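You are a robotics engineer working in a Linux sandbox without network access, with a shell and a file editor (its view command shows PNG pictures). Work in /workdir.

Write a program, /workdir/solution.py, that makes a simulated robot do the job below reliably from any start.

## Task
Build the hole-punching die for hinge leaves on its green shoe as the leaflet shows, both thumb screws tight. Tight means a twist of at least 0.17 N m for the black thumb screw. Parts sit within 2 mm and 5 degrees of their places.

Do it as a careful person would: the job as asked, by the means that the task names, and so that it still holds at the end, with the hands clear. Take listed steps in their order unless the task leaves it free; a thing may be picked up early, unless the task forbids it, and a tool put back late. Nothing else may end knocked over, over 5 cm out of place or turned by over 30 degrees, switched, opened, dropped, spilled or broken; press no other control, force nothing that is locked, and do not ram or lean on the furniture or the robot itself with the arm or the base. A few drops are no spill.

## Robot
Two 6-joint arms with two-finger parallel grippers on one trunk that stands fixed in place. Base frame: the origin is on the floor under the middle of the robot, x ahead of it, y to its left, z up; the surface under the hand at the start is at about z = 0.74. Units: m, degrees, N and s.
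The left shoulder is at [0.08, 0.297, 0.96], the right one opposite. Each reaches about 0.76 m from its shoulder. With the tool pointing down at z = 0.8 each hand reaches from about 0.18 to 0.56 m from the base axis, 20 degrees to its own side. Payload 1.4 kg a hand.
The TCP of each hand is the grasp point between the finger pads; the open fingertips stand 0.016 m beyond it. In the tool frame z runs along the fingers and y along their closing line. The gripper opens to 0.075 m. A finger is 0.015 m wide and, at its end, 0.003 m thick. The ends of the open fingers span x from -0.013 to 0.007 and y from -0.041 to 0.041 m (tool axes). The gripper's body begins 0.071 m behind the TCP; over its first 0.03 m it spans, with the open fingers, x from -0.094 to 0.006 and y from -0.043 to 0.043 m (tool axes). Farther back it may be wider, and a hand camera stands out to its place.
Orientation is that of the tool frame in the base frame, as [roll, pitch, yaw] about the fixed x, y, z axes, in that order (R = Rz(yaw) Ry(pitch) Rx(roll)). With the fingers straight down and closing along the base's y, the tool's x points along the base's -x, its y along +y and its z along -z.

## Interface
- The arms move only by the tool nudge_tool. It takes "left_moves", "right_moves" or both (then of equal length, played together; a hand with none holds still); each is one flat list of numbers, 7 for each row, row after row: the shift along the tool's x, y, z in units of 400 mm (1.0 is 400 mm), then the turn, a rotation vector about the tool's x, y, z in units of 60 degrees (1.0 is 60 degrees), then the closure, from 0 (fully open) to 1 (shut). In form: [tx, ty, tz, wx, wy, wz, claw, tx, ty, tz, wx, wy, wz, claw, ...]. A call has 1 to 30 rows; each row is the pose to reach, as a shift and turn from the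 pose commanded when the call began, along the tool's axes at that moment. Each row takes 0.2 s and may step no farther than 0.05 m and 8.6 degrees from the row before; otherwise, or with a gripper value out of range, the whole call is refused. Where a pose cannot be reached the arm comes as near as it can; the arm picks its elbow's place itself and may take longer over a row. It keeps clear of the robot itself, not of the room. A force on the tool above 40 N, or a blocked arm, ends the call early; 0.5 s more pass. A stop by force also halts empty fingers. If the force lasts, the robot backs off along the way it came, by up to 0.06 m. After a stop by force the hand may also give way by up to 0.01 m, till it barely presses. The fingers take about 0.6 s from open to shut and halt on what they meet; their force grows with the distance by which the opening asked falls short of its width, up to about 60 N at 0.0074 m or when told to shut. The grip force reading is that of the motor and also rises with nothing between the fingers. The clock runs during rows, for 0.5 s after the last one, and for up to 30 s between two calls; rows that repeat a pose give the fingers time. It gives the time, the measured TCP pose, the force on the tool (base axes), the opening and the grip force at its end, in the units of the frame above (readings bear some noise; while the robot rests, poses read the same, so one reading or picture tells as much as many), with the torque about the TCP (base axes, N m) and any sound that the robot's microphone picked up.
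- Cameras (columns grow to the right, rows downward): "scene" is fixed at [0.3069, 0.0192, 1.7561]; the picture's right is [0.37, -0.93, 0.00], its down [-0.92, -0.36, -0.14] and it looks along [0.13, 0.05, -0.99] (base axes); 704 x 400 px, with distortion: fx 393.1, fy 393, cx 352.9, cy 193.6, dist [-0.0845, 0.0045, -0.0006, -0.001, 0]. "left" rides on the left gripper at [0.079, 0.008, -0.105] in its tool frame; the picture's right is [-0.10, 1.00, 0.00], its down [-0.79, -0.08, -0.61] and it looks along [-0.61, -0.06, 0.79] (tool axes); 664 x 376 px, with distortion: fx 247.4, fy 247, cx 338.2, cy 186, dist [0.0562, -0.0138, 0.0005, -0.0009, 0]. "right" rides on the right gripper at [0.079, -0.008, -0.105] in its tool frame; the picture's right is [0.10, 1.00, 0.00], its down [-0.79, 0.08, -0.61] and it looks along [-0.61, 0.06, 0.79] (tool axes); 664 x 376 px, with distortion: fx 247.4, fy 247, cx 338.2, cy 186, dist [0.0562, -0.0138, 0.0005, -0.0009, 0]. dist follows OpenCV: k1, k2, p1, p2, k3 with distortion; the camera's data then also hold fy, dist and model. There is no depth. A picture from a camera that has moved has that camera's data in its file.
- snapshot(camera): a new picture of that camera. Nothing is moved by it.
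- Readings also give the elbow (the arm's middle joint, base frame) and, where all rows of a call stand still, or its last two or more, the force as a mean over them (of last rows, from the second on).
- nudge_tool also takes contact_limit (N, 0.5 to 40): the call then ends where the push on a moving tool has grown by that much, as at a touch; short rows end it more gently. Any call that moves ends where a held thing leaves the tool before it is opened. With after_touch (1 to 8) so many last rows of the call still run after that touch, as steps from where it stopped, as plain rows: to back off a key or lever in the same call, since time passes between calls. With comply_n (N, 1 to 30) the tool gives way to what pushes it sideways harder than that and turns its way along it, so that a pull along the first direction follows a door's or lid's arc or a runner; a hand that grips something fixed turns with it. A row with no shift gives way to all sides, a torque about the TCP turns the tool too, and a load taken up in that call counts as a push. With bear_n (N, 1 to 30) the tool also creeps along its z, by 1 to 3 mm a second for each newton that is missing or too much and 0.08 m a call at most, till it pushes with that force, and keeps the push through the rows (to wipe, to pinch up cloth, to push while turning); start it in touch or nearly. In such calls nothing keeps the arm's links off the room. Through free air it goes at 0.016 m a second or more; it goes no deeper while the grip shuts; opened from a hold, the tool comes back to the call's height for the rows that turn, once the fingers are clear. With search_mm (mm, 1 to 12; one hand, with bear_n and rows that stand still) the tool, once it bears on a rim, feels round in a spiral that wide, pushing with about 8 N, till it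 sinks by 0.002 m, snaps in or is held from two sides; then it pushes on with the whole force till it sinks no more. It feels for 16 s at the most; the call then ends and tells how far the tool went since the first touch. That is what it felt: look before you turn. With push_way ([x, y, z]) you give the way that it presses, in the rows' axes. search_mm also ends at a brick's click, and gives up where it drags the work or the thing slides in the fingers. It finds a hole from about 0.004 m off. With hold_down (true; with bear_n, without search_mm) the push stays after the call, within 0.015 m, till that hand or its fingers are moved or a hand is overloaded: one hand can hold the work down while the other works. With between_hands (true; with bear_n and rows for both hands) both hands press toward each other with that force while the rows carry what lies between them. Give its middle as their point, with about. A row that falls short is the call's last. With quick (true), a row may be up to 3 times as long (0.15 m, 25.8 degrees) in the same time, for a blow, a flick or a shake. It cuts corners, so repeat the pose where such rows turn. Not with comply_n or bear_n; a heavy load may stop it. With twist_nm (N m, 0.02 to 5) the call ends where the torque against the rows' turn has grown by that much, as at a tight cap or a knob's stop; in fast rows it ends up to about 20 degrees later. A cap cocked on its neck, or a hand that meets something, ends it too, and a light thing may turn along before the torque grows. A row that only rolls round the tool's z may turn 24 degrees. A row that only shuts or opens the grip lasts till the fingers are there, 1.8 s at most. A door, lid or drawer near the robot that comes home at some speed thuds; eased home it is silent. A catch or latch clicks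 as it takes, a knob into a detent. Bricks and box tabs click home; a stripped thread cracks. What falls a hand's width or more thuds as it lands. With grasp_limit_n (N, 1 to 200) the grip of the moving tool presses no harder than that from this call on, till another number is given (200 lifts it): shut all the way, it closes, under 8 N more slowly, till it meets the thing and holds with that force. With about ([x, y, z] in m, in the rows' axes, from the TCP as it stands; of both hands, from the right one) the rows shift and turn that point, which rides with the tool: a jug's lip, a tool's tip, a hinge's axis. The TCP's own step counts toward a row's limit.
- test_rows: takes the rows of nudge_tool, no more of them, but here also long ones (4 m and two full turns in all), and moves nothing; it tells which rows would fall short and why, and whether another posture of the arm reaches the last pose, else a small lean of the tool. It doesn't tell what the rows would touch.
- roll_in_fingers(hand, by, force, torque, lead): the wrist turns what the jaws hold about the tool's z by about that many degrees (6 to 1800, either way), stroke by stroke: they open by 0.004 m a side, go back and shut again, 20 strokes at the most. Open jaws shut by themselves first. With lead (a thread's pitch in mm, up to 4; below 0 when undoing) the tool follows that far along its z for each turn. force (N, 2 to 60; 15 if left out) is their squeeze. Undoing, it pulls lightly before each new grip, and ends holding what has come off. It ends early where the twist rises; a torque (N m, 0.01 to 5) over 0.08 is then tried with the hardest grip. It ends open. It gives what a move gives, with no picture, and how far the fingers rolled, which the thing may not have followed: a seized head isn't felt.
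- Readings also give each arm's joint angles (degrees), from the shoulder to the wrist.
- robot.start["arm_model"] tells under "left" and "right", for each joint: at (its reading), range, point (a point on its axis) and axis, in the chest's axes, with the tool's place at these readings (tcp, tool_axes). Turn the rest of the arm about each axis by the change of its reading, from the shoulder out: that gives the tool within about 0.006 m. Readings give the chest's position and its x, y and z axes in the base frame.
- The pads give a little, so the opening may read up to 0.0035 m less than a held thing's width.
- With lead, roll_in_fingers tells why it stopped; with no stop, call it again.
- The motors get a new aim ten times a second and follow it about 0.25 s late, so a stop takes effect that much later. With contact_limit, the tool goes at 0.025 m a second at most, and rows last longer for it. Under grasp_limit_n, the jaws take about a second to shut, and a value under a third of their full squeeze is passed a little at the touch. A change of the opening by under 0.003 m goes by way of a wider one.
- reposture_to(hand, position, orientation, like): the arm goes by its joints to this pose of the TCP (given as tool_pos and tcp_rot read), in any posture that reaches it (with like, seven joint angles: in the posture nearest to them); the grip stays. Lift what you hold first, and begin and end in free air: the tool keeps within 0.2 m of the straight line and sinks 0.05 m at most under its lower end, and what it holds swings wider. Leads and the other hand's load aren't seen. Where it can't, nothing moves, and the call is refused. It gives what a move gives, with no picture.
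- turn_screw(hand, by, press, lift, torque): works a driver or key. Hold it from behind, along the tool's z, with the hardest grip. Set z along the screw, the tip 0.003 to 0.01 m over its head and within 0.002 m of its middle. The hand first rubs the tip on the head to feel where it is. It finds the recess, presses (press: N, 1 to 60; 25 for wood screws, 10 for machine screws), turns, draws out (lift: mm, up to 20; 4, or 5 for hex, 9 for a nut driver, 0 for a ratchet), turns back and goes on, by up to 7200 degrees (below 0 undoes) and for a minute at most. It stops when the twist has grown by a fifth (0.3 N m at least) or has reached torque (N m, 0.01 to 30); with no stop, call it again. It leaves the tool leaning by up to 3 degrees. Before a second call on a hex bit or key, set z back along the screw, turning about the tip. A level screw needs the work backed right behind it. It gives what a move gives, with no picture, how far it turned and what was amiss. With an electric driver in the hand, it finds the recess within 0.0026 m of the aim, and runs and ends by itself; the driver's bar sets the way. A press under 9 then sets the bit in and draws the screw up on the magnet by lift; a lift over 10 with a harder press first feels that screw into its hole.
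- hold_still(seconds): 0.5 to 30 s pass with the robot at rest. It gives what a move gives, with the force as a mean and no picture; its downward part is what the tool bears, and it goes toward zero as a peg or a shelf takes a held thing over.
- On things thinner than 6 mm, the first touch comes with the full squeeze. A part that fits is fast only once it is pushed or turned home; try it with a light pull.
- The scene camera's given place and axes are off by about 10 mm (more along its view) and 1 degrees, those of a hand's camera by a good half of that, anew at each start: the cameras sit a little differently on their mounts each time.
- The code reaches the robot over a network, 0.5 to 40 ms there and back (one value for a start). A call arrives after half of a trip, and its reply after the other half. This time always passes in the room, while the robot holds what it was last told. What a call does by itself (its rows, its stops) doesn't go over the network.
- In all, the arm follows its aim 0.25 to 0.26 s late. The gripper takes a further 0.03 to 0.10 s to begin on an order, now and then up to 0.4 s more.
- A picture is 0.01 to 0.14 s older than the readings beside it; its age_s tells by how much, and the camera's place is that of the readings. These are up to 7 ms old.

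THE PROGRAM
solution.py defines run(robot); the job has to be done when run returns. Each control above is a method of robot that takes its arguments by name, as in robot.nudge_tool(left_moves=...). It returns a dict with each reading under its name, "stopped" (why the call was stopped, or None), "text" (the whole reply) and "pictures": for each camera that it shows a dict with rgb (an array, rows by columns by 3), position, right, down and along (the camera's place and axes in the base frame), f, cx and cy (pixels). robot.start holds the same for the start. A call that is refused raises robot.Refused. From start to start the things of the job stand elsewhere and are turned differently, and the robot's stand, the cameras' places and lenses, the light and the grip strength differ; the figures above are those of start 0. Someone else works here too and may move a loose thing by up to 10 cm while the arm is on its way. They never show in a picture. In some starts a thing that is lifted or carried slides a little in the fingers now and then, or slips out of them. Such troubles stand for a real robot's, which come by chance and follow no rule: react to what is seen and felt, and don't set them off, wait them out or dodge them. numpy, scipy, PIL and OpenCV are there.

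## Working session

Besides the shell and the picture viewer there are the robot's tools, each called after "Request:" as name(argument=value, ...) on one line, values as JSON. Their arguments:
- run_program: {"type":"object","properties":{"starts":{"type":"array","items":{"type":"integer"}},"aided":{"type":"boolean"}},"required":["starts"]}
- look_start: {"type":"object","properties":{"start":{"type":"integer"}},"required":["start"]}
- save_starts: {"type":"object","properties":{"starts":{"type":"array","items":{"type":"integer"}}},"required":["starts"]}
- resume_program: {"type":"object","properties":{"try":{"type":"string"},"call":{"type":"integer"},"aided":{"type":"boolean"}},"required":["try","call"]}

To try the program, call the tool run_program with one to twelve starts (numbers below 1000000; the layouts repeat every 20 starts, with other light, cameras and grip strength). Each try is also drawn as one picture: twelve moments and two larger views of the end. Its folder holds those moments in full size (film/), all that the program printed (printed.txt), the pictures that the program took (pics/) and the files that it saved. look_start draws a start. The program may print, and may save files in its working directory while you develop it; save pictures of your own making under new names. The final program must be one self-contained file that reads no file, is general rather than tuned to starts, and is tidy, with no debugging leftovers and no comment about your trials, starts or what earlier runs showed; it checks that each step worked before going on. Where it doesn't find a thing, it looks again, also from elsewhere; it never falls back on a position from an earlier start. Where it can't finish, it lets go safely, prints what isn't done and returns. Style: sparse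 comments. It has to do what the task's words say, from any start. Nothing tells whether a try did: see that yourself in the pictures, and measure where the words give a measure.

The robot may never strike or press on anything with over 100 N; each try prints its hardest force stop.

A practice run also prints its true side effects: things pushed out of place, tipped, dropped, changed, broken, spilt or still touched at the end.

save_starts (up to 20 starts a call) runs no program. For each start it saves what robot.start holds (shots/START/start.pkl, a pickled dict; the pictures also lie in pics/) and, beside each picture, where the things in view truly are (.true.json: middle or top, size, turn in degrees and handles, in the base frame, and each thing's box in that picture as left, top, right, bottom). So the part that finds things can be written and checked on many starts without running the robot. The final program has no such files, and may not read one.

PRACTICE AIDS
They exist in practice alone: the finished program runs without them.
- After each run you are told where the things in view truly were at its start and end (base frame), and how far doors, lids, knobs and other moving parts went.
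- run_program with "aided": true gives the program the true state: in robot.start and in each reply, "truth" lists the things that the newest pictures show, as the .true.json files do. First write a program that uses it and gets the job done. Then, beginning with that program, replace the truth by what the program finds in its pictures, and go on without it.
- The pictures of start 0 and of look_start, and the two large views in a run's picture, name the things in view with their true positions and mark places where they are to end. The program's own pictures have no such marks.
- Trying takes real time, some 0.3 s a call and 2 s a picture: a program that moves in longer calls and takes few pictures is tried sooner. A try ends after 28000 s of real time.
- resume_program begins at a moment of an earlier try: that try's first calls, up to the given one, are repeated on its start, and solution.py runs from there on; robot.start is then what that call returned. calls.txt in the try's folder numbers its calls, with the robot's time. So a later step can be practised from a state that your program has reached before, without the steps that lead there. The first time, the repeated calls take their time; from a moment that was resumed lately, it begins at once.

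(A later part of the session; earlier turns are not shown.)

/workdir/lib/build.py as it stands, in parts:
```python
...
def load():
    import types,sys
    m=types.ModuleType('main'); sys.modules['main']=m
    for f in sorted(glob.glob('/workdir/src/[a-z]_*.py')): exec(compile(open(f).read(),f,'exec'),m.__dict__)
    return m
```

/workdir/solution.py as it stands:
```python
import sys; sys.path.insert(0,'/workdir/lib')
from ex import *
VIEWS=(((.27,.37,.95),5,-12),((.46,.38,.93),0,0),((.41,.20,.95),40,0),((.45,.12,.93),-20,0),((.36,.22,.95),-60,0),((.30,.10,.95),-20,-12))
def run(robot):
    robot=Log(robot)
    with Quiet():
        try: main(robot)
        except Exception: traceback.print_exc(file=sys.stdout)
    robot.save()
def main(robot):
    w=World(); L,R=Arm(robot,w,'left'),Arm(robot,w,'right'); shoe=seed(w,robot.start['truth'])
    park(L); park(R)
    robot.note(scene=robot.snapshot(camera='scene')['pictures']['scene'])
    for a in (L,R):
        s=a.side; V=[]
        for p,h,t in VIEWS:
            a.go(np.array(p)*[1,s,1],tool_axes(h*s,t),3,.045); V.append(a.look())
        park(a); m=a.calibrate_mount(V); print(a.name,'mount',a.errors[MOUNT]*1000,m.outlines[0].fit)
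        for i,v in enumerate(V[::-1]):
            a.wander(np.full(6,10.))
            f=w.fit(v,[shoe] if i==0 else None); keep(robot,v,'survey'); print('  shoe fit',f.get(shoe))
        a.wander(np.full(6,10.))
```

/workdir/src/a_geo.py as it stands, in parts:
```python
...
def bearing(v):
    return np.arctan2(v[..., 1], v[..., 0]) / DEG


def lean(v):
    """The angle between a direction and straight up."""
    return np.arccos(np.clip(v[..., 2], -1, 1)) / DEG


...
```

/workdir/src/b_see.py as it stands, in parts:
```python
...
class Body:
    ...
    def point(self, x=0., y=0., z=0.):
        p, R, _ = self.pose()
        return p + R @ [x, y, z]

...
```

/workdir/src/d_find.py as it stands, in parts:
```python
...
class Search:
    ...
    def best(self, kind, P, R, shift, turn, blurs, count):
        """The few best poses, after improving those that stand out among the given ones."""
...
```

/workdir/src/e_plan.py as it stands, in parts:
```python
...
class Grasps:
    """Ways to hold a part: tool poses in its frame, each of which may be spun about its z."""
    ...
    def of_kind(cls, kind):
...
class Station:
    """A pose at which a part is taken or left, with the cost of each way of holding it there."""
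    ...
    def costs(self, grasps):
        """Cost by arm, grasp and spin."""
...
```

View /workdir/start0/pics/000_scene.png

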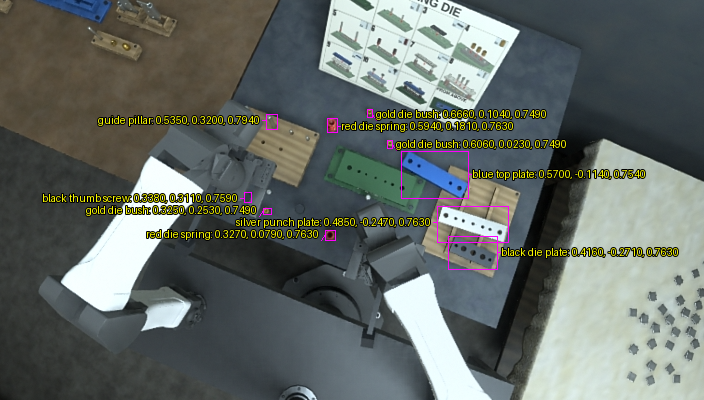

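```bash
cd /workdir; ls -t w | head -80; cat lib/dev.py | head -40
```

```text
world_39.pkl
world_38.pkl
world_36.pkl
world_33.pkl
world_31.pkl
world_29.pkl
world_25.pkl
world_23.pkl
world_22.pkl
world_20.pkl
world_7.pkl
world_17.pkl
world_12.pkl
world_1.pkl
plan0.py
a.png
t.py
b.png
det.py
selfc2.py
selfc.py
ortho.py
map.py
steps.py
prof.py
ekf0.py
rect.py
lay.py
err2.py
err.py
campose.pkl
shoe.py
finger2.py
finger.npy
finger.py
kin0.py
leaf.png
scenes3.png
scenes2.png
scenes1.png
scenes0.png
import pickle, time, numpy as np
from kin import *
np.set_printoptions(precision=4,suppress=True,linewidth=170)
class Log:
    def __init__(s,robot):
        s.r=robot; s.log=[('start',{},robot.start)]; s.start=robot.start; s.Refused=robot.Refused
    def __getattr__(s,n):
        def f(**k):
            r=getattr(s.r,n)(**k); s.log.append((n,k,r)); return r
        return f
    def note(s,**k): s.log.append(('note',k,{}))
    def save(s): pickle.dump(s.log,open('log.pkl','wb'))
class Arm:
    def __init__(s,robot,side):
        s.r=robot; s.side=side; s.read(robot.start); s.cp,s.cR=s.p.copy(),s.R.copy(); s.claw=0
    def read(s,r):
        s.last=r; s.p=np.array(r[s.side+'_tool_pos']); s.R=Rot.from_euler('xyz',r[s.side+'_tcp_rot'],degrees=True).as_matrix()
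        s.q=np.delete(r[s.side+'_joint angles'],2); s.w=r[s.side+'_grip_width']; s.f=np.array(r[s.side+'_wrist_force'])
    def rows(s,poses,claw=None,**k):
        if claw is not None: s.claw=claw
        for i in range(0,len(poses),30):
            m=[]
            for p,R in poses[i:i+30]:
                m+=list(s.cR.T@(p-s.cp)/.4)+list(Rot.from_matrix(s.cR.T@R).as_rotvec(degrees=True)/60)+[s.claw]
            r=s.r.nudge_tool(**{s.side+'_moves':[float(x) for x in m]},**k); s.read(r); s.cp,s.cR=np.array(p),R
            if r['stopped']: print('STOPPED',r['stopped']); break
        return r
    def line(s,p,R,step=.04,ang=7,p0=None,R0=None):
        p0=s.cp if p0 is None else p0; R0=s.cR if R0 is None else R0
        p=np.array(p); w=Rot.from_matrix(R0.T@R).as_rotvec(); n=max(1,int(np.ceil(max(np.linalg.norm(p-p0)/step,np.degrees(np.linalg.norm(w))/ang))))
        return [(p0+(p-p0)*k/n,R0@rv(w*k/n)) for k in range(1,n+1)]
    def go(s,p,R,hold=2,step=.04,**k):
        assert ok(ik(s.side,np.array(p),R),0,16),(p,ik(s.side,np.array(p),R))
        L=s.line(p,R,step); return s.rows(L+[L[-1]]*hold,**k)
    def cq(s): return ik(s.side,s.cp,s.cR)
    def snap(s,cam=None): return s.r.snapshot(camera=cam or s.side)
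```

View /workdir/w/leaf.png

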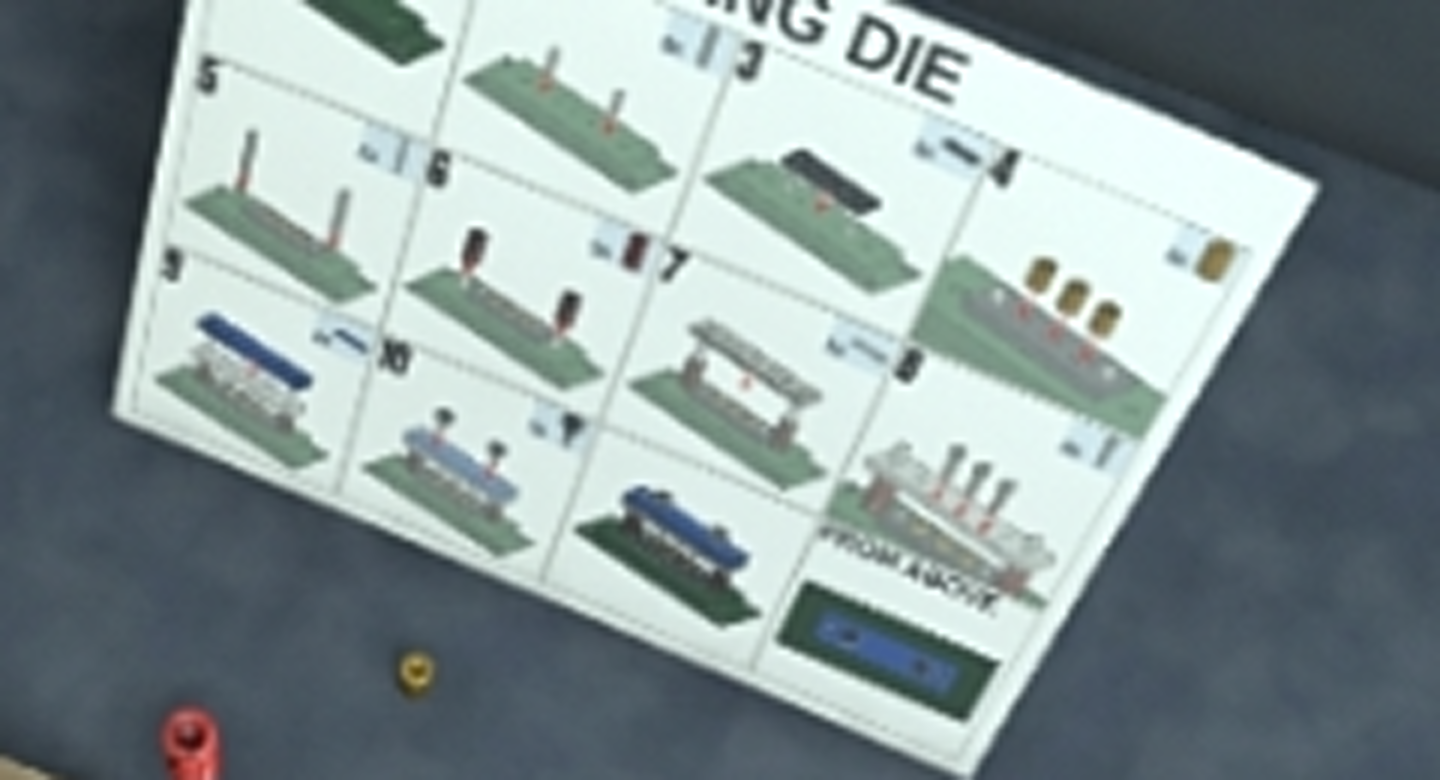

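```bash
cd /workdir; cat > w/plan1.py <<'EOF'
import sys; sys.path.insert(0,'/workdir/lib')
from dbg import *
import glob
STEPS=[('dowel',(46,-46),-19,0),('die plate',(0,),0,17),('bush',(26,0,-26),0,10),('pillar',(72,-72),-19,0),('spring',(72,-72),0,73),('punch plate',(0,),46,73),('punch',(26,0,-26),23,56),('top plate',(0,),56,73),('screw',(46,-46),51,71)]
G={k:Grasps.of_kind(k) for k,*_ in STEPS}
for k,g in G.items(): print(k,len(g.p),len(g.spins))
def desc(g,i,j,st):
    p,R=g.at(st.p,st.R); R=R[i,j]; return 'h%4.0f t%3.0f'%(bearing(-R[:,0]*np.sign(-R[2,2])) ,np.degrees(np.arcsin(-R[2,0])))
for n in sys.argv[1:]:
    w=pickle.load(open(f'w/world_{n}.pkl','rb'))
    for b in w.bodies: b.shape=SHAPES[b.kind]
    shoe=w.all('shoe')[0]; print('==',n,shoe.p)
    for kind,ys,home,entry in STEPS:
        for y in ys:
            t0=time.process_time(); best=None; g=G[kind]
            for b in [b for b in w.all(kind) if b.seat is None]:
                take=Station(w,b,b.p,b.R,.03,True); ct=take.costs(g)
                leave=Station(w,b,shoe.point(0,y*MM,home*MM),EYE,(entry-home+12)*MM,False); cl=leave.costs(g)
                c=ct.min(2)+cl.min(2)+g.cost
                a,i=np.unravel_index(c.argmin(),c.shape)
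                r=(c[a,i],b,a,i,ct[a,i].argmin(),cl[a,i].argmin(),ct.min(),cl.min(),take,leave,ct[a,i].min(),cl[a,i].min())
                if best is None or r[0]<best[0]: best=r
            if best is None: print('  no',kind); continue
            c,b,a,i,j,k,mt,ml,take,leave,c1,c2=best
            print(f'{kind:11s}{y:4d} from {b.p.round(3)} lean {lean(b.R[:,2]):3.0f} arm {a} cost {c:6.1f} = {c1:5.1f}+{c2:5.1f}+{g.cost[i]:4.1f} (min {mt:6.1f} {ml:6.1f}) {desc(g,i,j,take)} -> {desc(g,i,k,leave)} tcp {(g.p[i]*1000).round(0)} {time.process_time()-t0:.1f}s')
            b.p,b.R,b.seat=leave.p,EYE,y
EOF
python w/plan1.py 20 7
```

```text
dowel 570 36
die plate 135 2
bush 647 36
pillar 572 36
spring 550 36
punch plate 135 2
punch 542 36
top plate 468 2
screw 554 36
== 20 [0.505 0.025 0.762]
dowel        46 from [0.536 0.226 0.748] lean   2 arm 0 cost    1.0 =   0.1+  0.1+ 0.9 (min    0.0    0.0) h -10 t 10 -> h -30 t  7 tcp [ 2.  0. 38.] 1.2s
dowel       -46 from [0.536 0.27  0.748] lean   4 arm 0 cost    2.5 =   1.1+  0.6+ 0.8 (min    0.1    0.2) h   1 t 25 -> h -40 t 22 tcp [-2.  0. 38.] 0.5s
die plate     0 from [ 0.416 -0.27   0.758] lean   0 arm 1 cost    9.0 =   1.4+  0.8+ 6.8 (min    0.6    0.5) h  88 t 23 -> h  90 t 22 tcp [ -0. -16.  19.] 0.1s
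bush         26 from [0.324 0.254 0.742] lean   0 arm 0 cost    3.5 =   0.2+  0.8+ 2.5 (min    0.0    0.2) h -10 t 15 -> h -50 t 15 tcp [-0.  0. 28.] 1.9s
bush          0 from [0.606 0.024 0.739] lean   3 arm 0 cost    4.7 =   0.9+  1.5+ 2.3 (min    0.9    0.2) h -31 t 32 -> h -60 t 30 tcp [-4.  0. 27.] 1.0s
bush        -26 from [0.666 0.104 0.738] lean   1 arm 0 cost    5.6 =   1.5+  2.0+ 2.2 (min    1.1    0.4) h -20 t 37 -> h -60 t 38 tcp [-5.  0. 27.] 0.5s
pillar       72 from [0.536 0.382 0.749] lean   1 arm 0 cost    0.5 =   0.0+  0.0+ 0.4 (min    0.0    0.0) h  10 t  7 -> h -20 t  7 tcp [-2.  0. 88.] 1.2s
pillar      -72 from [0.536 0.322 0.749] lean   1 arm 0 cost    1.9 =   0.4+  0.7+ 0.8 (min    0.0    0.2) h  -0 t 22 -> h -40 t 22 tcp [-9.  0. 91.] 0.5s
spring       72 from [0.327 0.078 0.742] lean   2 arm 0 cost    1.4 =   0.2+  0.2+ 0.9 (min    0.0    0.2) h -40 t 16 -> h -20 t 15 tcp [-8.  0. 45.] 0.9s
spring      -72 from [0.593 0.182 0.74 ] lean   4 arm 0 cost    2.4 =   0.6+  0.9+ 0.9 (min    0.3    0.2) h -20 t 26 -> h -40 t 30 tcp [-11.   0.  43.] 0.4s
punch plate   0 from [ 0.485 -0.246  0.758] lean   1 arm 1 cost   10.0 =   1.8+  1.2+ 7.0 (min    0.7    0.6) h  94 t 30 -> h  90 t 30 tcp [-0. -3. 19.] 0.1s
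punch        26 from [0.375 0.057 0.741] lean   1 arm 0 cost    5.9 =   0.2+  1.0+ 4.7 (min    0.0    0.9) h -40 t 15 -> h -30 t 15 tcp [-3.  0. 50.] 2.8s
punch         0 from [0.37  0.262 0.742] lean   1 arm 0 cost    7.0 =   0.2+  2.1+ 4.7 (min    0.0    1.0) h -10 t 16 -> h -30 t 15 tcp [-3.  0. 50.] 1.5s
punch       -26 from [0.45  0.026 0.74 ] lean   3 arm 0 cost    7.8 =   1.2+  1.5+ 5.1 (min    0.3    1.0) h -52 t 37 -> h -40 t 38 tcp [-6.  0. 51.] 0.8s
top plate     0 from [ 0.57  -0.114  0.745] lean   2 arm 1 cost    4.1 =   1.1+  1.2+ 1.8 (min    0.6    0.6) h  82 t 28 -> h  90 t 30 tcp [-0. -3. 19.] 0.2s
screw        46 from [0.337 0.312 0.742] lean   1 arm 0 cost    2.1 =   0.2+  0.2+ 1.8 (min    0.0    0.2) h  -0 t 14 -> h -30 t 15 tcp [-0.  0. 41.] 1.4s
screw       -46 from [0.359 0.172 0.741] lean   1 arm 0 cost    2.7 =   0.4+  0.5+ 1.8 (min    0.0    0.4) h -20 t 22 -> h -40 t 22 tcp [-4.  0. 41.] 0.8s
== 7 [0.455 0.025 0.762]
dowel        46 from [0.486 0.226 0.746] lean   2 arm 0 cost    0.9 =   0.0+  0.0+ 0.9 (min    0.0    0.0) h -10 t  2 -> h -30 t -0 tcp [ 4.  0. 38.] 1.8s
dowel       -46 from [0.487 0.272 0.748] lean   3 arm 0 cost    1.5 =   0.3+  0.3+ 0.9 (min    0.0    0.0) h  -0 t 18 -> h -40 t 15 tcp [-0.  0. 38.] 0.8s
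die plate     0 from [ 0.37  -0.245  0.758] lean   0 arm 1 cost    5.4 =   0.8+  0.4+ 4.2 (min    0.5    0.3) h  90 t  8 -> h  90 t  7 tcp [  0. -11.  19.] 0.2s
bush         26 from [0.279 0.129 0.742] lean   1 arm 0 cost    2.9 =   0.0+  0.3+ 2.6 (min    0.0    0.1) h -40 t  1 -> h -50 t -0 tcp [ 4.  0. 27.] 3.4s
bush          0 from [0.393 0.082 0.74 ] lean   5 arm 0 cost    3.3 =   0.2+  0.5+ 2.6 (min    0.1    0.1) h -10 t  3 -> h -80 t -0 tcp [-5.  0. 27.] 2.4s
bush        -26 from [ 0.27  -0.27   0.741] lean   0 arm 1 cost    3.3 =   0.0+  0.7+ 2.6 (min    0.0    0.2) h  10 t  0 -> h 100 t -0 tcp [-5.  0. 27.] 1.0s
pillar       72 from [0.485 0.382 0.749] lean   1 arm 0 cost    0.5 =   0.0+  0.0+ 0.4 (min    0.0    0.0) h  10 t  7 -> h -30 t  7 tcp [-2.  0. 88.] 1.5s
pillar      -72 from [0.486 0.322 0.749] lean   1 arm 0 cost    1.1 =   0.2+  0.5+ 0.4 (min    0.0    0.0) h  -0 t 15 -> h -40 t 15 tcp [-3.  0. 87.] 0.9s
spring       72 from [ 0.331 -0.076  0.742] lean   0 arm 0 cost    1.4 =   0.4+  0.0+ 1.0 (min    0.0    0.0) h -60 t  7 -> h -30 t  7 tcp [-6.  0. 46.] 0.9s
spring      -72 from [0.557 0.073 0.741] lean   1 arm 0 cost    1.9 =   0.4+  0.6+ 0.9 (min    0.4    0.0) h -20 t 21 -> h -40 t 22 tcp [-9.  0. 44.] 0.3s
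punch plate   0 from [ 0.442 -0.243  0.757] lean   1 arm 1 cost    5.6 =   0.8+  0.6+ 4.2 (min    0.4    0.4) h  80 t 15 -> h  90 t 15 tcp [ 0.  2. 19.] 0.1s
punch        26 from [0.323 0.142 0.741] lean   2 arm 0 cost    4.8 =   0.1+  1.6+ 3.2 (min    0.1    0.5) h -30 t -0 -> h  50 t -0 tcp [-5.  0. 50.] 2.3s
punch         0 from [ 0.319 -0.024  0.74 ] lean   1 arm 0 cost    5.3 =   0.1+  2.0+ 3.2 (min    0.0    0.6) h -50 t  1 -> h-140 t -0 tcp [ 4.  0. 50.] 1.7s
punch       -26 from [0.255 0.301 0.741] lean   6 arm 0 cost    6.5 =   0.4+  2.9+ 3.2 (min    0.3    0.9) h -40 t  4 -> h  70 t -0 tcp [-5.  0. 50.] 0.8s
top plate     0 from [ 0.578 -0.142  0.743] lean  13 arm 0 cost 1001.4 = 1000.0+  0.4+ 1.0 (min 1000.0    0.4) h  97 t  7 -> h -90 t  7 tcp [ 0.  4. 19.] 0.1s
screw        46 from [0.28  0.054 0.743] lean   2 arm 0 cost    1.9 =   0.0+  0.0+ 1.8 (min    0.0    0.0) h -50 t  6 -> h -30 t  7 tcp [ 2.  0. 41.] 1.5s
screw       -46 from [0.503 0.106 0.745] lean   3 arm 0 cost    2.5 =   0.5+  0.3+ 1.8 (min    0.1    0.1) h  11 t 15 -> h -40 t 15 tcp [-3.  0. 41.] 0.6s
```

```bash
cd /workdir; (python w/plan1.py 1 12 17 22 23 25 > w/p1.txt &  python w/plan1.py 29 31 33 36 38 39 > w/p2.txt; wait); cat w/p1.txt w/p2.txt | awk '/==/ || /no / || /plate/ {print; next} {for(i=1;i<=NF;i++) if($i=="cost" && $(i+1)>9) print}' | cut -c1-170
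```

```text
die plate 135 2
punch plate 135 2
top plate 468 2
== 1 [0.505 0.075 0.762]
die plate     0 from [ 0.413 -0.188  0.758] lean   0 arm 1 cost   11.9 =   1.5+  2.1+ 8.2 (min    0.4    0.4) h  90 t 30 -> h  90 t 30 tcp [ -0. -18.  19.] 0.1s
punch plate   0 from [ 0.506 -0.193  0.758] lean   1 arm 1 cost   21.6 =   2.8+  1.5+17.4 (min    0.6    0.6) h  99 t 30 -> h  90 t 30 tcp [ -0. -48.  19.] 0.1s
punch       -26 from [0.527 0.241 0.742] lean  85 arm 0 cost 1003.2 =   0.7+1000.0+ 2.6 (min    0.2    1.0) h -27 t 13 -> h   0 t 82 tcp [-14.   0.  35.] 0.4s
top plate     0 from [ 0.346 -0.005  0.742] lean   0 arm 0 cost    2.3 =   0.3+  0.7+ 1.3 (min    0.1    0.6) h -80 t 15 -> h -90 t 15 tcp [ 0.  2. 19.] 0.2s
== 12 [ 0.405 -0.125  0.762]
die plate     0 from [ 0.338 -0.388  0.758] lean   0 arm 1 cost    3.1 =   0.6+  0.4+ 2.1 (min    0.4    0.3) h -92 t -0 -> h  90 t -0 tcp [-0. -0. 18.] 0.2s
punch plate   0 from [ 0.403 -0.393  0.757] lean   1 arm 1 cost    3.1 =   0.6+  0.4+ 2.1 (min    0.5    0.3) h -91 t -0 -> h  90 t -0 tcp [-0. -0. 18.] 0.1s
top plate     0 from [ 0.496 -0.442  0.756] lean   9 arm 1 cost    2.1 =   0.9+  0.5+ 0.8 (min    0.7    0.3) h  68 t  1 -> h  90 t -7 tcp [-0. -5. 19.] 0.1s
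== 17 [0.505 0.075 0.762]
die plate     0 from [ 0.44  -0.169  0.757] lean   0 arm 1 cost   11.8 =   1.5+  2.1+ 8.2 (min    0.4    0.4) h  89 t 30 -> h  90 t 30 tcp [ -0. -18.  19.] 0.2s
punch plate   0 from [ 0.514 -0.185  0.757] lean   1 arm 1 cost   21.1 =   2.3+  1.5+17.4 (min    0.5    0.6) h  90 t 30 -> h  90 t 30 tcp [ -0. -48.  19.] 0.1s
  no punch
top plate     0 from [ 0.627 -0.182  0.743] lean  12 arm 0 cost 1002.0 = 1000.0+  0.7+ 1.3 (min 1000.0    0.6) h  84 t 14 -> h -90 t 15 tcp [ 0.  2. 19.] 0.2s
== 22 [ 0.505 -0.025  0.762]
die plate     0 from [ 0.419 -0.283  0.758] lean   0 arm 1 cost    5.9 =   1.1+  0.6+ 4.2 (min    0.6    0.5) h  89 t 15 -> h  90 t 15 tcp [ 0.  2. 19.] 0.1s
punch plate   0 from [ 0.486 -0.303  0.758] lean   1 arm 1 cost    7.8 =   1.5+  0.8+ 5.5 (min    0.7    0.6) h  90 t 23 -> h  90 t 22 tcp [-0. -1. 19.] 0.2s
top plate     0 from [ 0.591 -0.125  0.743] lean   3 arm 1 cost    3.8 =   0.9+  1.2+ 1.8 (min    0.4    0.6) h  66 t 27 -> h  90 t 30 tcp [-0. -3. 19.] 0.2s
== 23 [ 0.505 -0.125  0.762]
die plate     0 from [ 0.424 -0.389  0.758] lean   0 arm 1 cost    3.3 =   0.6+  0.5+ 2.1 (min    0.5    0.5) h -92 t -0 -> h  90 t -0 tcp [-0. -0. 18.] 0.2s
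punch plate   0 from [ 0.492 -0.39   0.758] lean   0 arm 1 cost    4.0 =   0.6+  1.3+ 2.1 (min    0.5    0.6) h -85 t -0 -> h  90 t -0 tcp [-0. -0. 18.] 0.1s
punch       -26 from [0.632 0.05  0.739] lean   2 arm 0 cost    9.9 =   1.8+  2.7+ 5.4 (min    1.3    0.8) h -32 t 46 -> h -50 t 45 tcp [-6.  0. 50.] 0.8s
top plate     0 from [ 0.627 -0.472  0.746] lean   5 arm 1 cost    4.7 =   1.0+  1.8+ 1.9 (min    0.5    0.6) h  18 t 33 -> h  90 t 38 tcp [-0. -5. 18.] 0.2s
  no screw
== 25 [ 0.405 -0.075  0.762]
die plate     0 from [ 0.355 -0.352  0.757] lean   0 arm 1 cost    3.0 =   0.5+  0.3+ 2.1 (min    0.4    0.3) h -81 t -0 -> h  90 t -0 tcp [-0. -0. 18.] 0.1s
punch plate   0 from [ 0.448 -0.337  0.757] lean   0 arm 1 cost    3.1 =   0.7+  0.3+ 2.1 (min    0.6    0.3) h -87 t -0 -> h  90 t -0 tcp [-0. -0. 18.] 0.1s
top plate     0 from [ 0.291 -0.156  0.741] lean   0 arm 1 cost    1.5 =   0.4+  0.3+ 0.8 (min    0.3    0.3) h  99 t  0 -> h  90 t -0 tcp [-0. -0. 18.] 0.2s
die plate 135 2
punch plate 135 2
top plate 468 2
== 29 [0.505 0.025 0.762]
die plate     0 from [ 0.436 -0.241  0.758] lean   0 arm 1 cost    8.9 =   1.3+  0.8+ 6.8 (min    0.5    0.5) h  88 t 23 -> h  90 t 22 tcp [ -0. -16.  19.] 0.1s
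punch plate   0 from [ 0.512 -0.238  0.758] lean   1 arm 1 cost   10.0 =   1.8+  1.2+ 7.0 (min    0.7    0.6) h  94 t 30 -> h  90 t 30 tcp [-0. -3. 19.] 0.1s
  no punch
top plate     0 from [ 0.338 -0.218  0.746] lean  11 arm 0 cost    4.4 =   2.0+  0.8+ 1.6 (min    0.2    0.6) h-111 t 22 -> h -90 t 22 tcp [-0. -1. 19.] 0.2s
== 31 [ 0.455 -0.125  0.762]
die plate     0 from [ 0.377 -0.404  0.757] lean   0 arm 1 cost    3.0 =   0.5+  0.5+ 2.1 (min    0.3    0.4) h -86 t -0 -> h  90 t -0 tcp [-0. -0. 18.] 0.1s
punch plate   0 from [ 0.445 -0.395  0.757] lean   1 arm 1 cost    3.6 =   1.0+  0.5+ 2.1 (min    0.5    0.4) h -90 t -0 -> h  90 t -0 tcp [-0. -0. 18.] 0.1s
top plate     0 from [ 0.574 -0.407  0.752] lean  14 arm 1 cost    2.7 =   0.7+  0.7+ 1.3 (min    0.1    0.4) h  12 t 10 -> h  90 t 15 tcp [ 0.  2. 19.] 0.1s
== 33 [0.405 0.025 0.762]
die plate     0 from [ 0.317 -0.245  0.758] lean   1 arm 1 cost    3.1 =   0.6+  0.4+ 2.1 (min    0.4    0.3) h  92 t  0 -> h  90 t -0 tcp [-0. -0. 18.] 0.1s
punch plate   0 from [ 0.451 -0.251  0.757] lean   2 arm 1 cost    4.4 =   0.9+  0.4+ 3.1 (min    0.6    0.3) h  93 t  8 -> h  90 t  7 tcp [ 0.  4. 19.] 0.1s
top plate     0 from [ 0.284 -0.065  0.744] lean   3 arm 1 cost    1.5 =   0.1+  0.4+ 1.0 (min    0.0    0.3) h  43 t  8 -> h  90 t  7 tcp [ 0.  4. 19.] 0.2s
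== 36 [ 0.455 -0.075  0.762]
die plate     0 from [ 0.37  -0.345  0.758] lean   1 arm 1 cost    3.2 =   0.7+  0.4+ 2.1 (min    0.5    0.3) h -90 t -0 -> h  90 t -0 tcp [-0. -0. 18.] 0.2s
punch plate   0 from [ 0.445 -0.345  0.757] lean   1 arm 1 cost    3.2 =   0.7+  0.4+ 2.1 (min    0.6    0.4) h -90 t -0 -> h  90 t -0 tcp [-0. -0. 18.] 0.1s
top plate     0 from [ 0.506 -0.282  0.754] lean   7 arm 1 cost    2.0 =   0.9+  0.4+ 0.8 (min    0.8    0.4) h  92 t -7 -> h  90 t -0 tcp [-0. -0. 18.] 0.2s
== 38 [ 0.405 -0.025  0.762]
die plate     0 from [ 0.315 -0.296  0.757] lean   0 arm 1 cost    3.2 =   0.8+  0.3+ 2.1 (min    0.6    0.3) h  91 t  0 -> h  90 t -0 tcp [-0. -0. 18.] 0.2s
punch plate   0 from [ 0.384 -0.289  0.758] lean   1 arm 1 cost    3.1 =   0.8+  0.3+ 2.1 (min    0.6    0.3) h  88 t  0 -> h  90 t -0 tcp [-0. -0. 18.] 0.1s
punch       -26 from [0.43  0.104 0.751] lean 104 arm 1 cost 1003.9 = 1000.0+  0.8+ 3.2 (min 1000.0    0.1) h  84 t-76 -> h  50 t -0 tcp [-5.  0. 50.] 0.7s
top plate     0 from [ 0.553 -0.351  0.744] lean   4 arm 1 cost    2.3 =   0.5+  0.5+ 1.3 (min    0.3    0.3) h  48 t 12 -> h  90 t 15 tcp [ 0.  2. 19.] 0.1s
== 39 [0.455 0.075 0.762]
die plate     0 from [ 0.378 -0.2    0.758] lean   0 arm 1 cost    7.8 =   1.2+  1.0+ 5.5 (min    0.5    0.3) h  95 t 23 -> h  90 t 22 tcp [-0. -1. 19.] 0.1s
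  no bush
punch plate   0 from [ 0.451 -0.191  0.758] lean   1 arm 1 cost    9.0 =   1.2+  1.0+ 6.8 (min    0.5    0.4) h  92 t 23 -> h  90 t 22 tcp [ -0. -16.  19.] 0.1s
top plate     0 from [ 0.567 -0.184  0.758] lean   3 arm 1 cost    4.6 =   1.5+  1.4+ 1.8 (min    0.6    0.4) h  89 t 30 -> h  90 t 30 tcp [-0. -3. 19.] 0.2s
```

```bash
cd /workdir; cat runs/014_start0/solution.py; cat runs/014_start0/printed.txt | cut -c1-200 | head -70
```

```text
import sys; sys.path.insert(0,'/workdir/lib')
from ex import *
def run(robot):
    robot=Log(robot)
    with Quiet():
        try: main(robot)
        except Exception: traceback.print_exc(file=sys.stdout)
    robot.save()
def main(robot):
    np.set_printoptions(precision=1,floatmode='fixed',sign=' ')
    w=boot(robot); L,R=w.arms; shoe=w.bodies[0]; b=L.held; hole=shoe.point(0,.046,0); h=radial(L,hole)
    band=np.array([.42,1.45,.7,.8,.6,.6]); bias=np.array([0,-.1,-.45,0,0,0]); L.band=band.copy(); L.bias=bias.copy()
    err=lambda:(b.point()-hole)*1000
    rng=np.random.default_rng(1); corr=np.zeros(3)
    def press(F,way=np.array([0,1,0,0,0,0]),wig=0):
        q=L.state.q; c=q+L.bias-L.give(q,F*UP)+way*band
        rows=[L.command+(c-L.command)*k/3 for k in (1,2,3)]
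        if wig: rows+=[c+wig*np.array([0,0,0,np.cos(a),np.sin(a),0]) for a in np.arange(12)*np.pi/3]
        L.send(rows+[c]*2,force=F*UP)
    for k in range(22):
        aim=hole+np.r_[rng.uniform(-1,1,2),0]*MM
        L.follow(L.line([carry_pose(L,b,hole+UP*.010,h)],.005),1,False)
        L.follow(L.line([carry_pose(L,b,aim-corr+UP*.001,h)],.003),2,False); e0=err(); corr+=.5*(b.point()-aim-UP*.001)
        press(1.5); e1=err(); b.loosen(.15,.4); see(robot,L,'touch'); see(robot,R,'touch'); e2=err()
        press(8); e3=err(); s=''
        if e3[2]>-2.5: press(8,wig=2.); s='wig %s'%err()
        if err()[2]>-2.5: press(8,wig=6.); s+=' wig2 %s'%err()
        print(k,'hover',e0,'touch',e1,'seen',e2,'push',e3,s,'F',L.felt,inhand(b)[:42])
        b.loosen(.2,.6)
        if err()[2]<-2.5: see(robot,L,'in'); print('     in',err()); L.follow(L.line([carry_pose(L,b,hole+UP*.004,h)],.004),2,False)
```

```bash
cd /workdir; cat runs/014_start0/out.txt | cut -c1-220 | head -50; cat runs/014_start0/calls.txt | head -20 | cut -c1-200; python - <<'EOF'
import pickle
log=pickle.load(open('/workdir/runs/014_start0/log.pkl','rb'))
r=[x for x in log if x[0]=='nudge_tool'][3][2]
print(r['text']); print(r.keys())
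print(log[0][2]['pictures'].keys())
EOF
```

```text
resume diff [-0.1 -0.2  0.4 -0.1 -0.1  0.2]
resume diff [ 0.0  0.1  0.0 -0.1  0.0  0.0]
0 hover [ 2.4 -2.2  4.9] touch [ 1.5 -1.7  1.9] seen [ 3.0 -1.0  2.1] push [ 2.0 -0.6 -2.7]  F [-4.1  2.1  7.0] foot [ 7.5 -0.0 37.7] axis [15.2 -0.1] sd 
     in [ 1.3  0.8 -1.9]
1 hover [-1.8  0.7 -2.1] touch [-2.2  0.9 -3.6] seen [-2.3  1.3 -3.2] push [ -2.0   0.9 -17.3]  F [ 1.3 -0.9  2.4] foot [ 7.4 -0.1 37.7] axis [15.3 -0.1] sd 
     in [ -2.2   1.1 -18.6]
2 hover [ 2.3 -1.1  4.3] touch [ 0.7 -0.3  0.4] seen [ 0.6  0.3  0.6] push [-0.7  1.0 -2.3] wig [-0.8  1.0 -2.5] F [ 0.3 -0.4 10.6] foot [ 7.7 -0.0 37.8] axis [ 15.8   0.0] s
     in [-0.4  0.9 -2.0]
3 hover [ 2.0 -0.7  2.5] touch [ 0.3  0.1 -2.0] seen [ 0.5  0.2 -2.2] push [ 0.6  0.1 -2.4] wig [ 0.3  0.2 -2.5] F [-2.3  2.4  9.2] foot [ 7.3 -0.1 38.1] axis [16.0 -0.3] sd 
     in [ 0.5  0.2 -2.3]
4 hover [-0.5  1.0 -2.3] touch [-0.8  0.9 -3.0] seen [-0.4  1.3 -3.3] push [ -1.5   0.5 -18.5]  F [ 0.1 -0.2  3.2] foot [ 7.1 -0.1 38.4] axis [16.1 -0.4] sd 
     in [ -1.6   0.7 -19.2]
5 hover [-0.1  0.4 -0.8] touch [-1.7  1.0 -3.4] seen [-0.9  1.4 -3.3] push [ -1.2   0.7 -19.1]  F [-0.7  0.4  3.3] foot [ 6.9 -0.1 38.7] axis [16.3 -0.2] sd 
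     in [ -1.3   0.7 -19.5]
6 hover [-1.0  0.2  0.8] touch [-1.3  0.3 -0.6] seen [-1.1  0.6 -0.3] push [ -0.9   0.4 -17.0]  F [ 1.3 -0.7  2.1] foot [ 6.7 -0.1 38.8] axis [16.1 -0.5] sd 
     in [ -1.0   0.5 -17.5]
7 hover [-0.8  0.6 -0.4] touch [-1.9  1.2 -3.6] seen [-1.6  1.3 -3.3] push [ -0.6   0.3 -18.6]  F [ 0.7 -0.4  1.8] foot [ 6.6 -0.1 39.0] axis [15.9 -0.2] sd 
     in [ -0.8   0.5 -19.1]
8 hover [-1.1  0.6  0.9] touch [-2.2  0.7 -1.4] seen [-1.6  0.9 -1.0] push [-2.3  1.1 -3.6]  F [-3.4  1.7  8.3] foot [ 6.1 -0.2 38.9] axis [15.2 -0.4] sd 
     in [-2.0  1.1 -2.9]
9 hover [ 0.4 -0.7  1.6] touch [-1.3  0.1 -3.0] seen [-1.4  0.6 -3.1] push [ -0.9   0.2 -18.9]  F [ 0.9 -0.1  3.1] foot [ 6.2 -0.1 38.8] axis [15.0 -0.5] sd 
     in [ -0.9   0.4 -19.5]
10 hover [ 0.1 -0.4  1.2] touch [-0.2 -0.2 -1.0] seen [-0.6  0.3 -0.8] push [ -1.5   0.7 -16.8]  F [ 0.6 -0.6  1.9] foot [ 6.4 -0.2 38.8] axis [15.2 -0.4] sd 
     in [ -1.2   0.6 -17.1]
11 hover [-0.2  0.9 -0.7] touch [-1.3  1.4 -3.8] seen [-1.4  1.1 -3.4] push [ -1.1   0.4 -18.6]  F [ 1.2 -1.3  2.1] foot [ 6.4 -0.1 38.8] axis [15.1 -0.4] sd 
     in [ -1.1   0.5 -19.0]
12 hover [-0.7  0.6  0.5] touch [-1.3  1.0 -1.7] seen [-1.1  0.7 -1.1] push [ -0.7   0.2 -18.2]  F [ 1.2 -0.5  2.0] foot [ 6.0 -0.2 38.5] axis [14.2 -0.5] sd 
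     in [ -0.8   0.3 -18.6]
13 hover [ 0.5  0.1  0.1] touch [-0.6  0.7 -3.2] seen [-0.2  1.3 -2.5] push [ -0.8   0.4 -18.6]  F [ 1.6 -0.7  2.5] foot [ 6.0 -0.2 38.5] axis [14.1 -0.6] sd 
     in [ -1.0   0.4 -19.1]
14 hover [-1.2  1.1  0.7] touch [-2.5  1.4 -1.8] seen [-2.1  2.0 -1.6] push [-2.4  2.2 -2.6]  F [-3.4  2.0  8.2] foot [ 6.1 -0.1 38.5] axis [14.0 -0.5] sd 
     in [-2.3  2.2 -2.3]
15 hover [ 1.2 -1.1  3.6] touch [ 0.4 -0.8  2.3] seen [ 0.2 -0.7  2.4] push [ -1.2   0.0 -15.9]  F [ 0.6 -0.1  2.1] foot [ 6.1 -0.2 38.5] axis [13.8 -0.5] sd 
     in [ -1.1   0.4 -16.5]
16 hover [ 2.8 -1.2  5.8] touch [ 1.0 -0.3  0.8] seen [ 1.0 -0.5  1.1] push [ -0.8   0.5 -17.8]  F [ 0.2 -0.3  2.0] foot [ 6.2 -0.2 38.6] axis [14.2 -0.6] sd 
     in [ -1.1   0.5 -18.3]
17 hover [-1.0  0.3 -1.2] touch [-1.6  0.6 -2.8] seen [-1.5  0.9 -2.4] push [ -1.3   0.4 -18.8]  F [ 0.7 -0.5  2.1] foot [ 6.3 -0.1 38.5] axis [14.1 -0.3] sd 
     in [ -1.2   0.5 -19.1]
18 hover [-1.7  0.7 -0.8] touch [-2.3  1.1 -2.7] seen [-2.2  1.0 -2.4] push [-2.0  0.8 -3.1]  F [-3.6  2.2  8.1] foot [ 6.2 -0.2 38.6] axis [14.4 -0.4] sd 
     in [-2.0  0.8 -2.7]
19 hover [ 1.0 -0.8  2.4] touch [ 0.4 -0.3  0.2] seen [ 0.2  0.2 -0.4] push [ -1.3   0.3 -16.6]  F [ 0.1 -0.3  2.1] foot [ 6.6 -0.2 38.9] axis [15.5 -0.6] sd 
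     in [ -1.4   0.5 -17.0]
20 hover [ 0.2  0.1  0.5] touch [-1.5  1.1 -3.8] seen [-1.3  1.1 -3.5] push [ -0.8   0.4 -19.6]  F [-0.1 -0.1  3.8] foot [ 6.6 -0.2 38.9] axis [15.4 -0.3] sd 
     in [ -0.9   0.5 -19.7]
21 hover [-0.4  0.1 -0.6] touch [-1.4  0.6 -4.1] seen [-1.4  0.9 -3.9] push [ -1.0   0.7 -19.2]  F [ 1.4 -0.5  1.8] foot [ 6.6 -0.1 38.9] axis [15.4 -0.3] sd 
     in [ -1.1   0.6 -19.5]
1 1.8 s nudge_tool
2 4.6 s nudge_tool
3 6.9 s nudge_tool
4 7.0 s snapshot
5 9.5 s nudge_tool
6 9.5 s snapshot
7 12.3 s nudge_tool
8 12.3 s snapshot
9 14.5 s nudge_tool
10 14.5 s snapshot
11 17.3 s nudge_tool
12 20.6 s nudge_tool
13 20.6 s snapshot
14 23.2 s nudge_tool
15 23.2 s snapshot
16 25.8 s nudge_tool
17 25.8 s snapshot
18 27.8 s nudge_tool
19 27.8 s snapshot
20 30.5 s nudge_tool
t: 60.2
left_tool_pos: [0.5037, 0.0685, 0.7976]
left_tcp_rot: [-179.8, 16.0, 151.6]
left_wrist_force: [-4.8, 3.1, 7.4]
left_mean force: [-4.06, 2.08, 7.02]
left_torque: [-0.01, -0.11, -0.01]
left_grip_width: 0.0068
left_grasp_force: 51.6
left_joint angles: [27.5, 54.4, 0.0, 66.1, 43.5, 89.6, -0.9]
left_elbow: [0.2686, 0.1931, 1.115]
right_tool_pos: [0.4437, -0.0382, 0.9197]
right_tcp_rot: [178.8, 39.4, -117.0]
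right_wrist_force: [2.0, 0.4, 0.5]
right_mean force: [1.23, 0.65, 0.63]
right_torque: [-0.01, 0.05, -0.01]
right_grip_width: 0.02
right_grasp_force: 0.1
right_joint angles: [29.0, 22.4, 0.0, 96.6, 27.3, 68.1, -27.7]
right_elbow: [0.1681, -0.2411, 1.2045]
left joints allow a turn about the tool's z of: [50.0, -120.0]
chest position: [-0.0, 0.0, 0.96]
chest axes: [[1.0, 0.0, 0.0001], [0.0, 1.0, 0.0], [-0.0001, 0.0, 1.0]]
dict_keys(['stopped', 'text', 't', 'left_tool_pos', 'left_tcp_rot', 'left_wrist_force', 'left_mean force', 'left_torque', 'left_grip_width', 'left_grasp_force', 'left_joint angles', 'left_elbow', 'right_tool_pos', 'right_tcp_rot', 'right_wrist_force', 'right_mean force', 'right_torque', 'right_grip_width', 'right_grasp_force', 'right_joint angles', 'right_elbow', "left joints allow a turn about the tool's z of", 'chest position', 'chest axes', 'pictures'])
dict_keys([])
```

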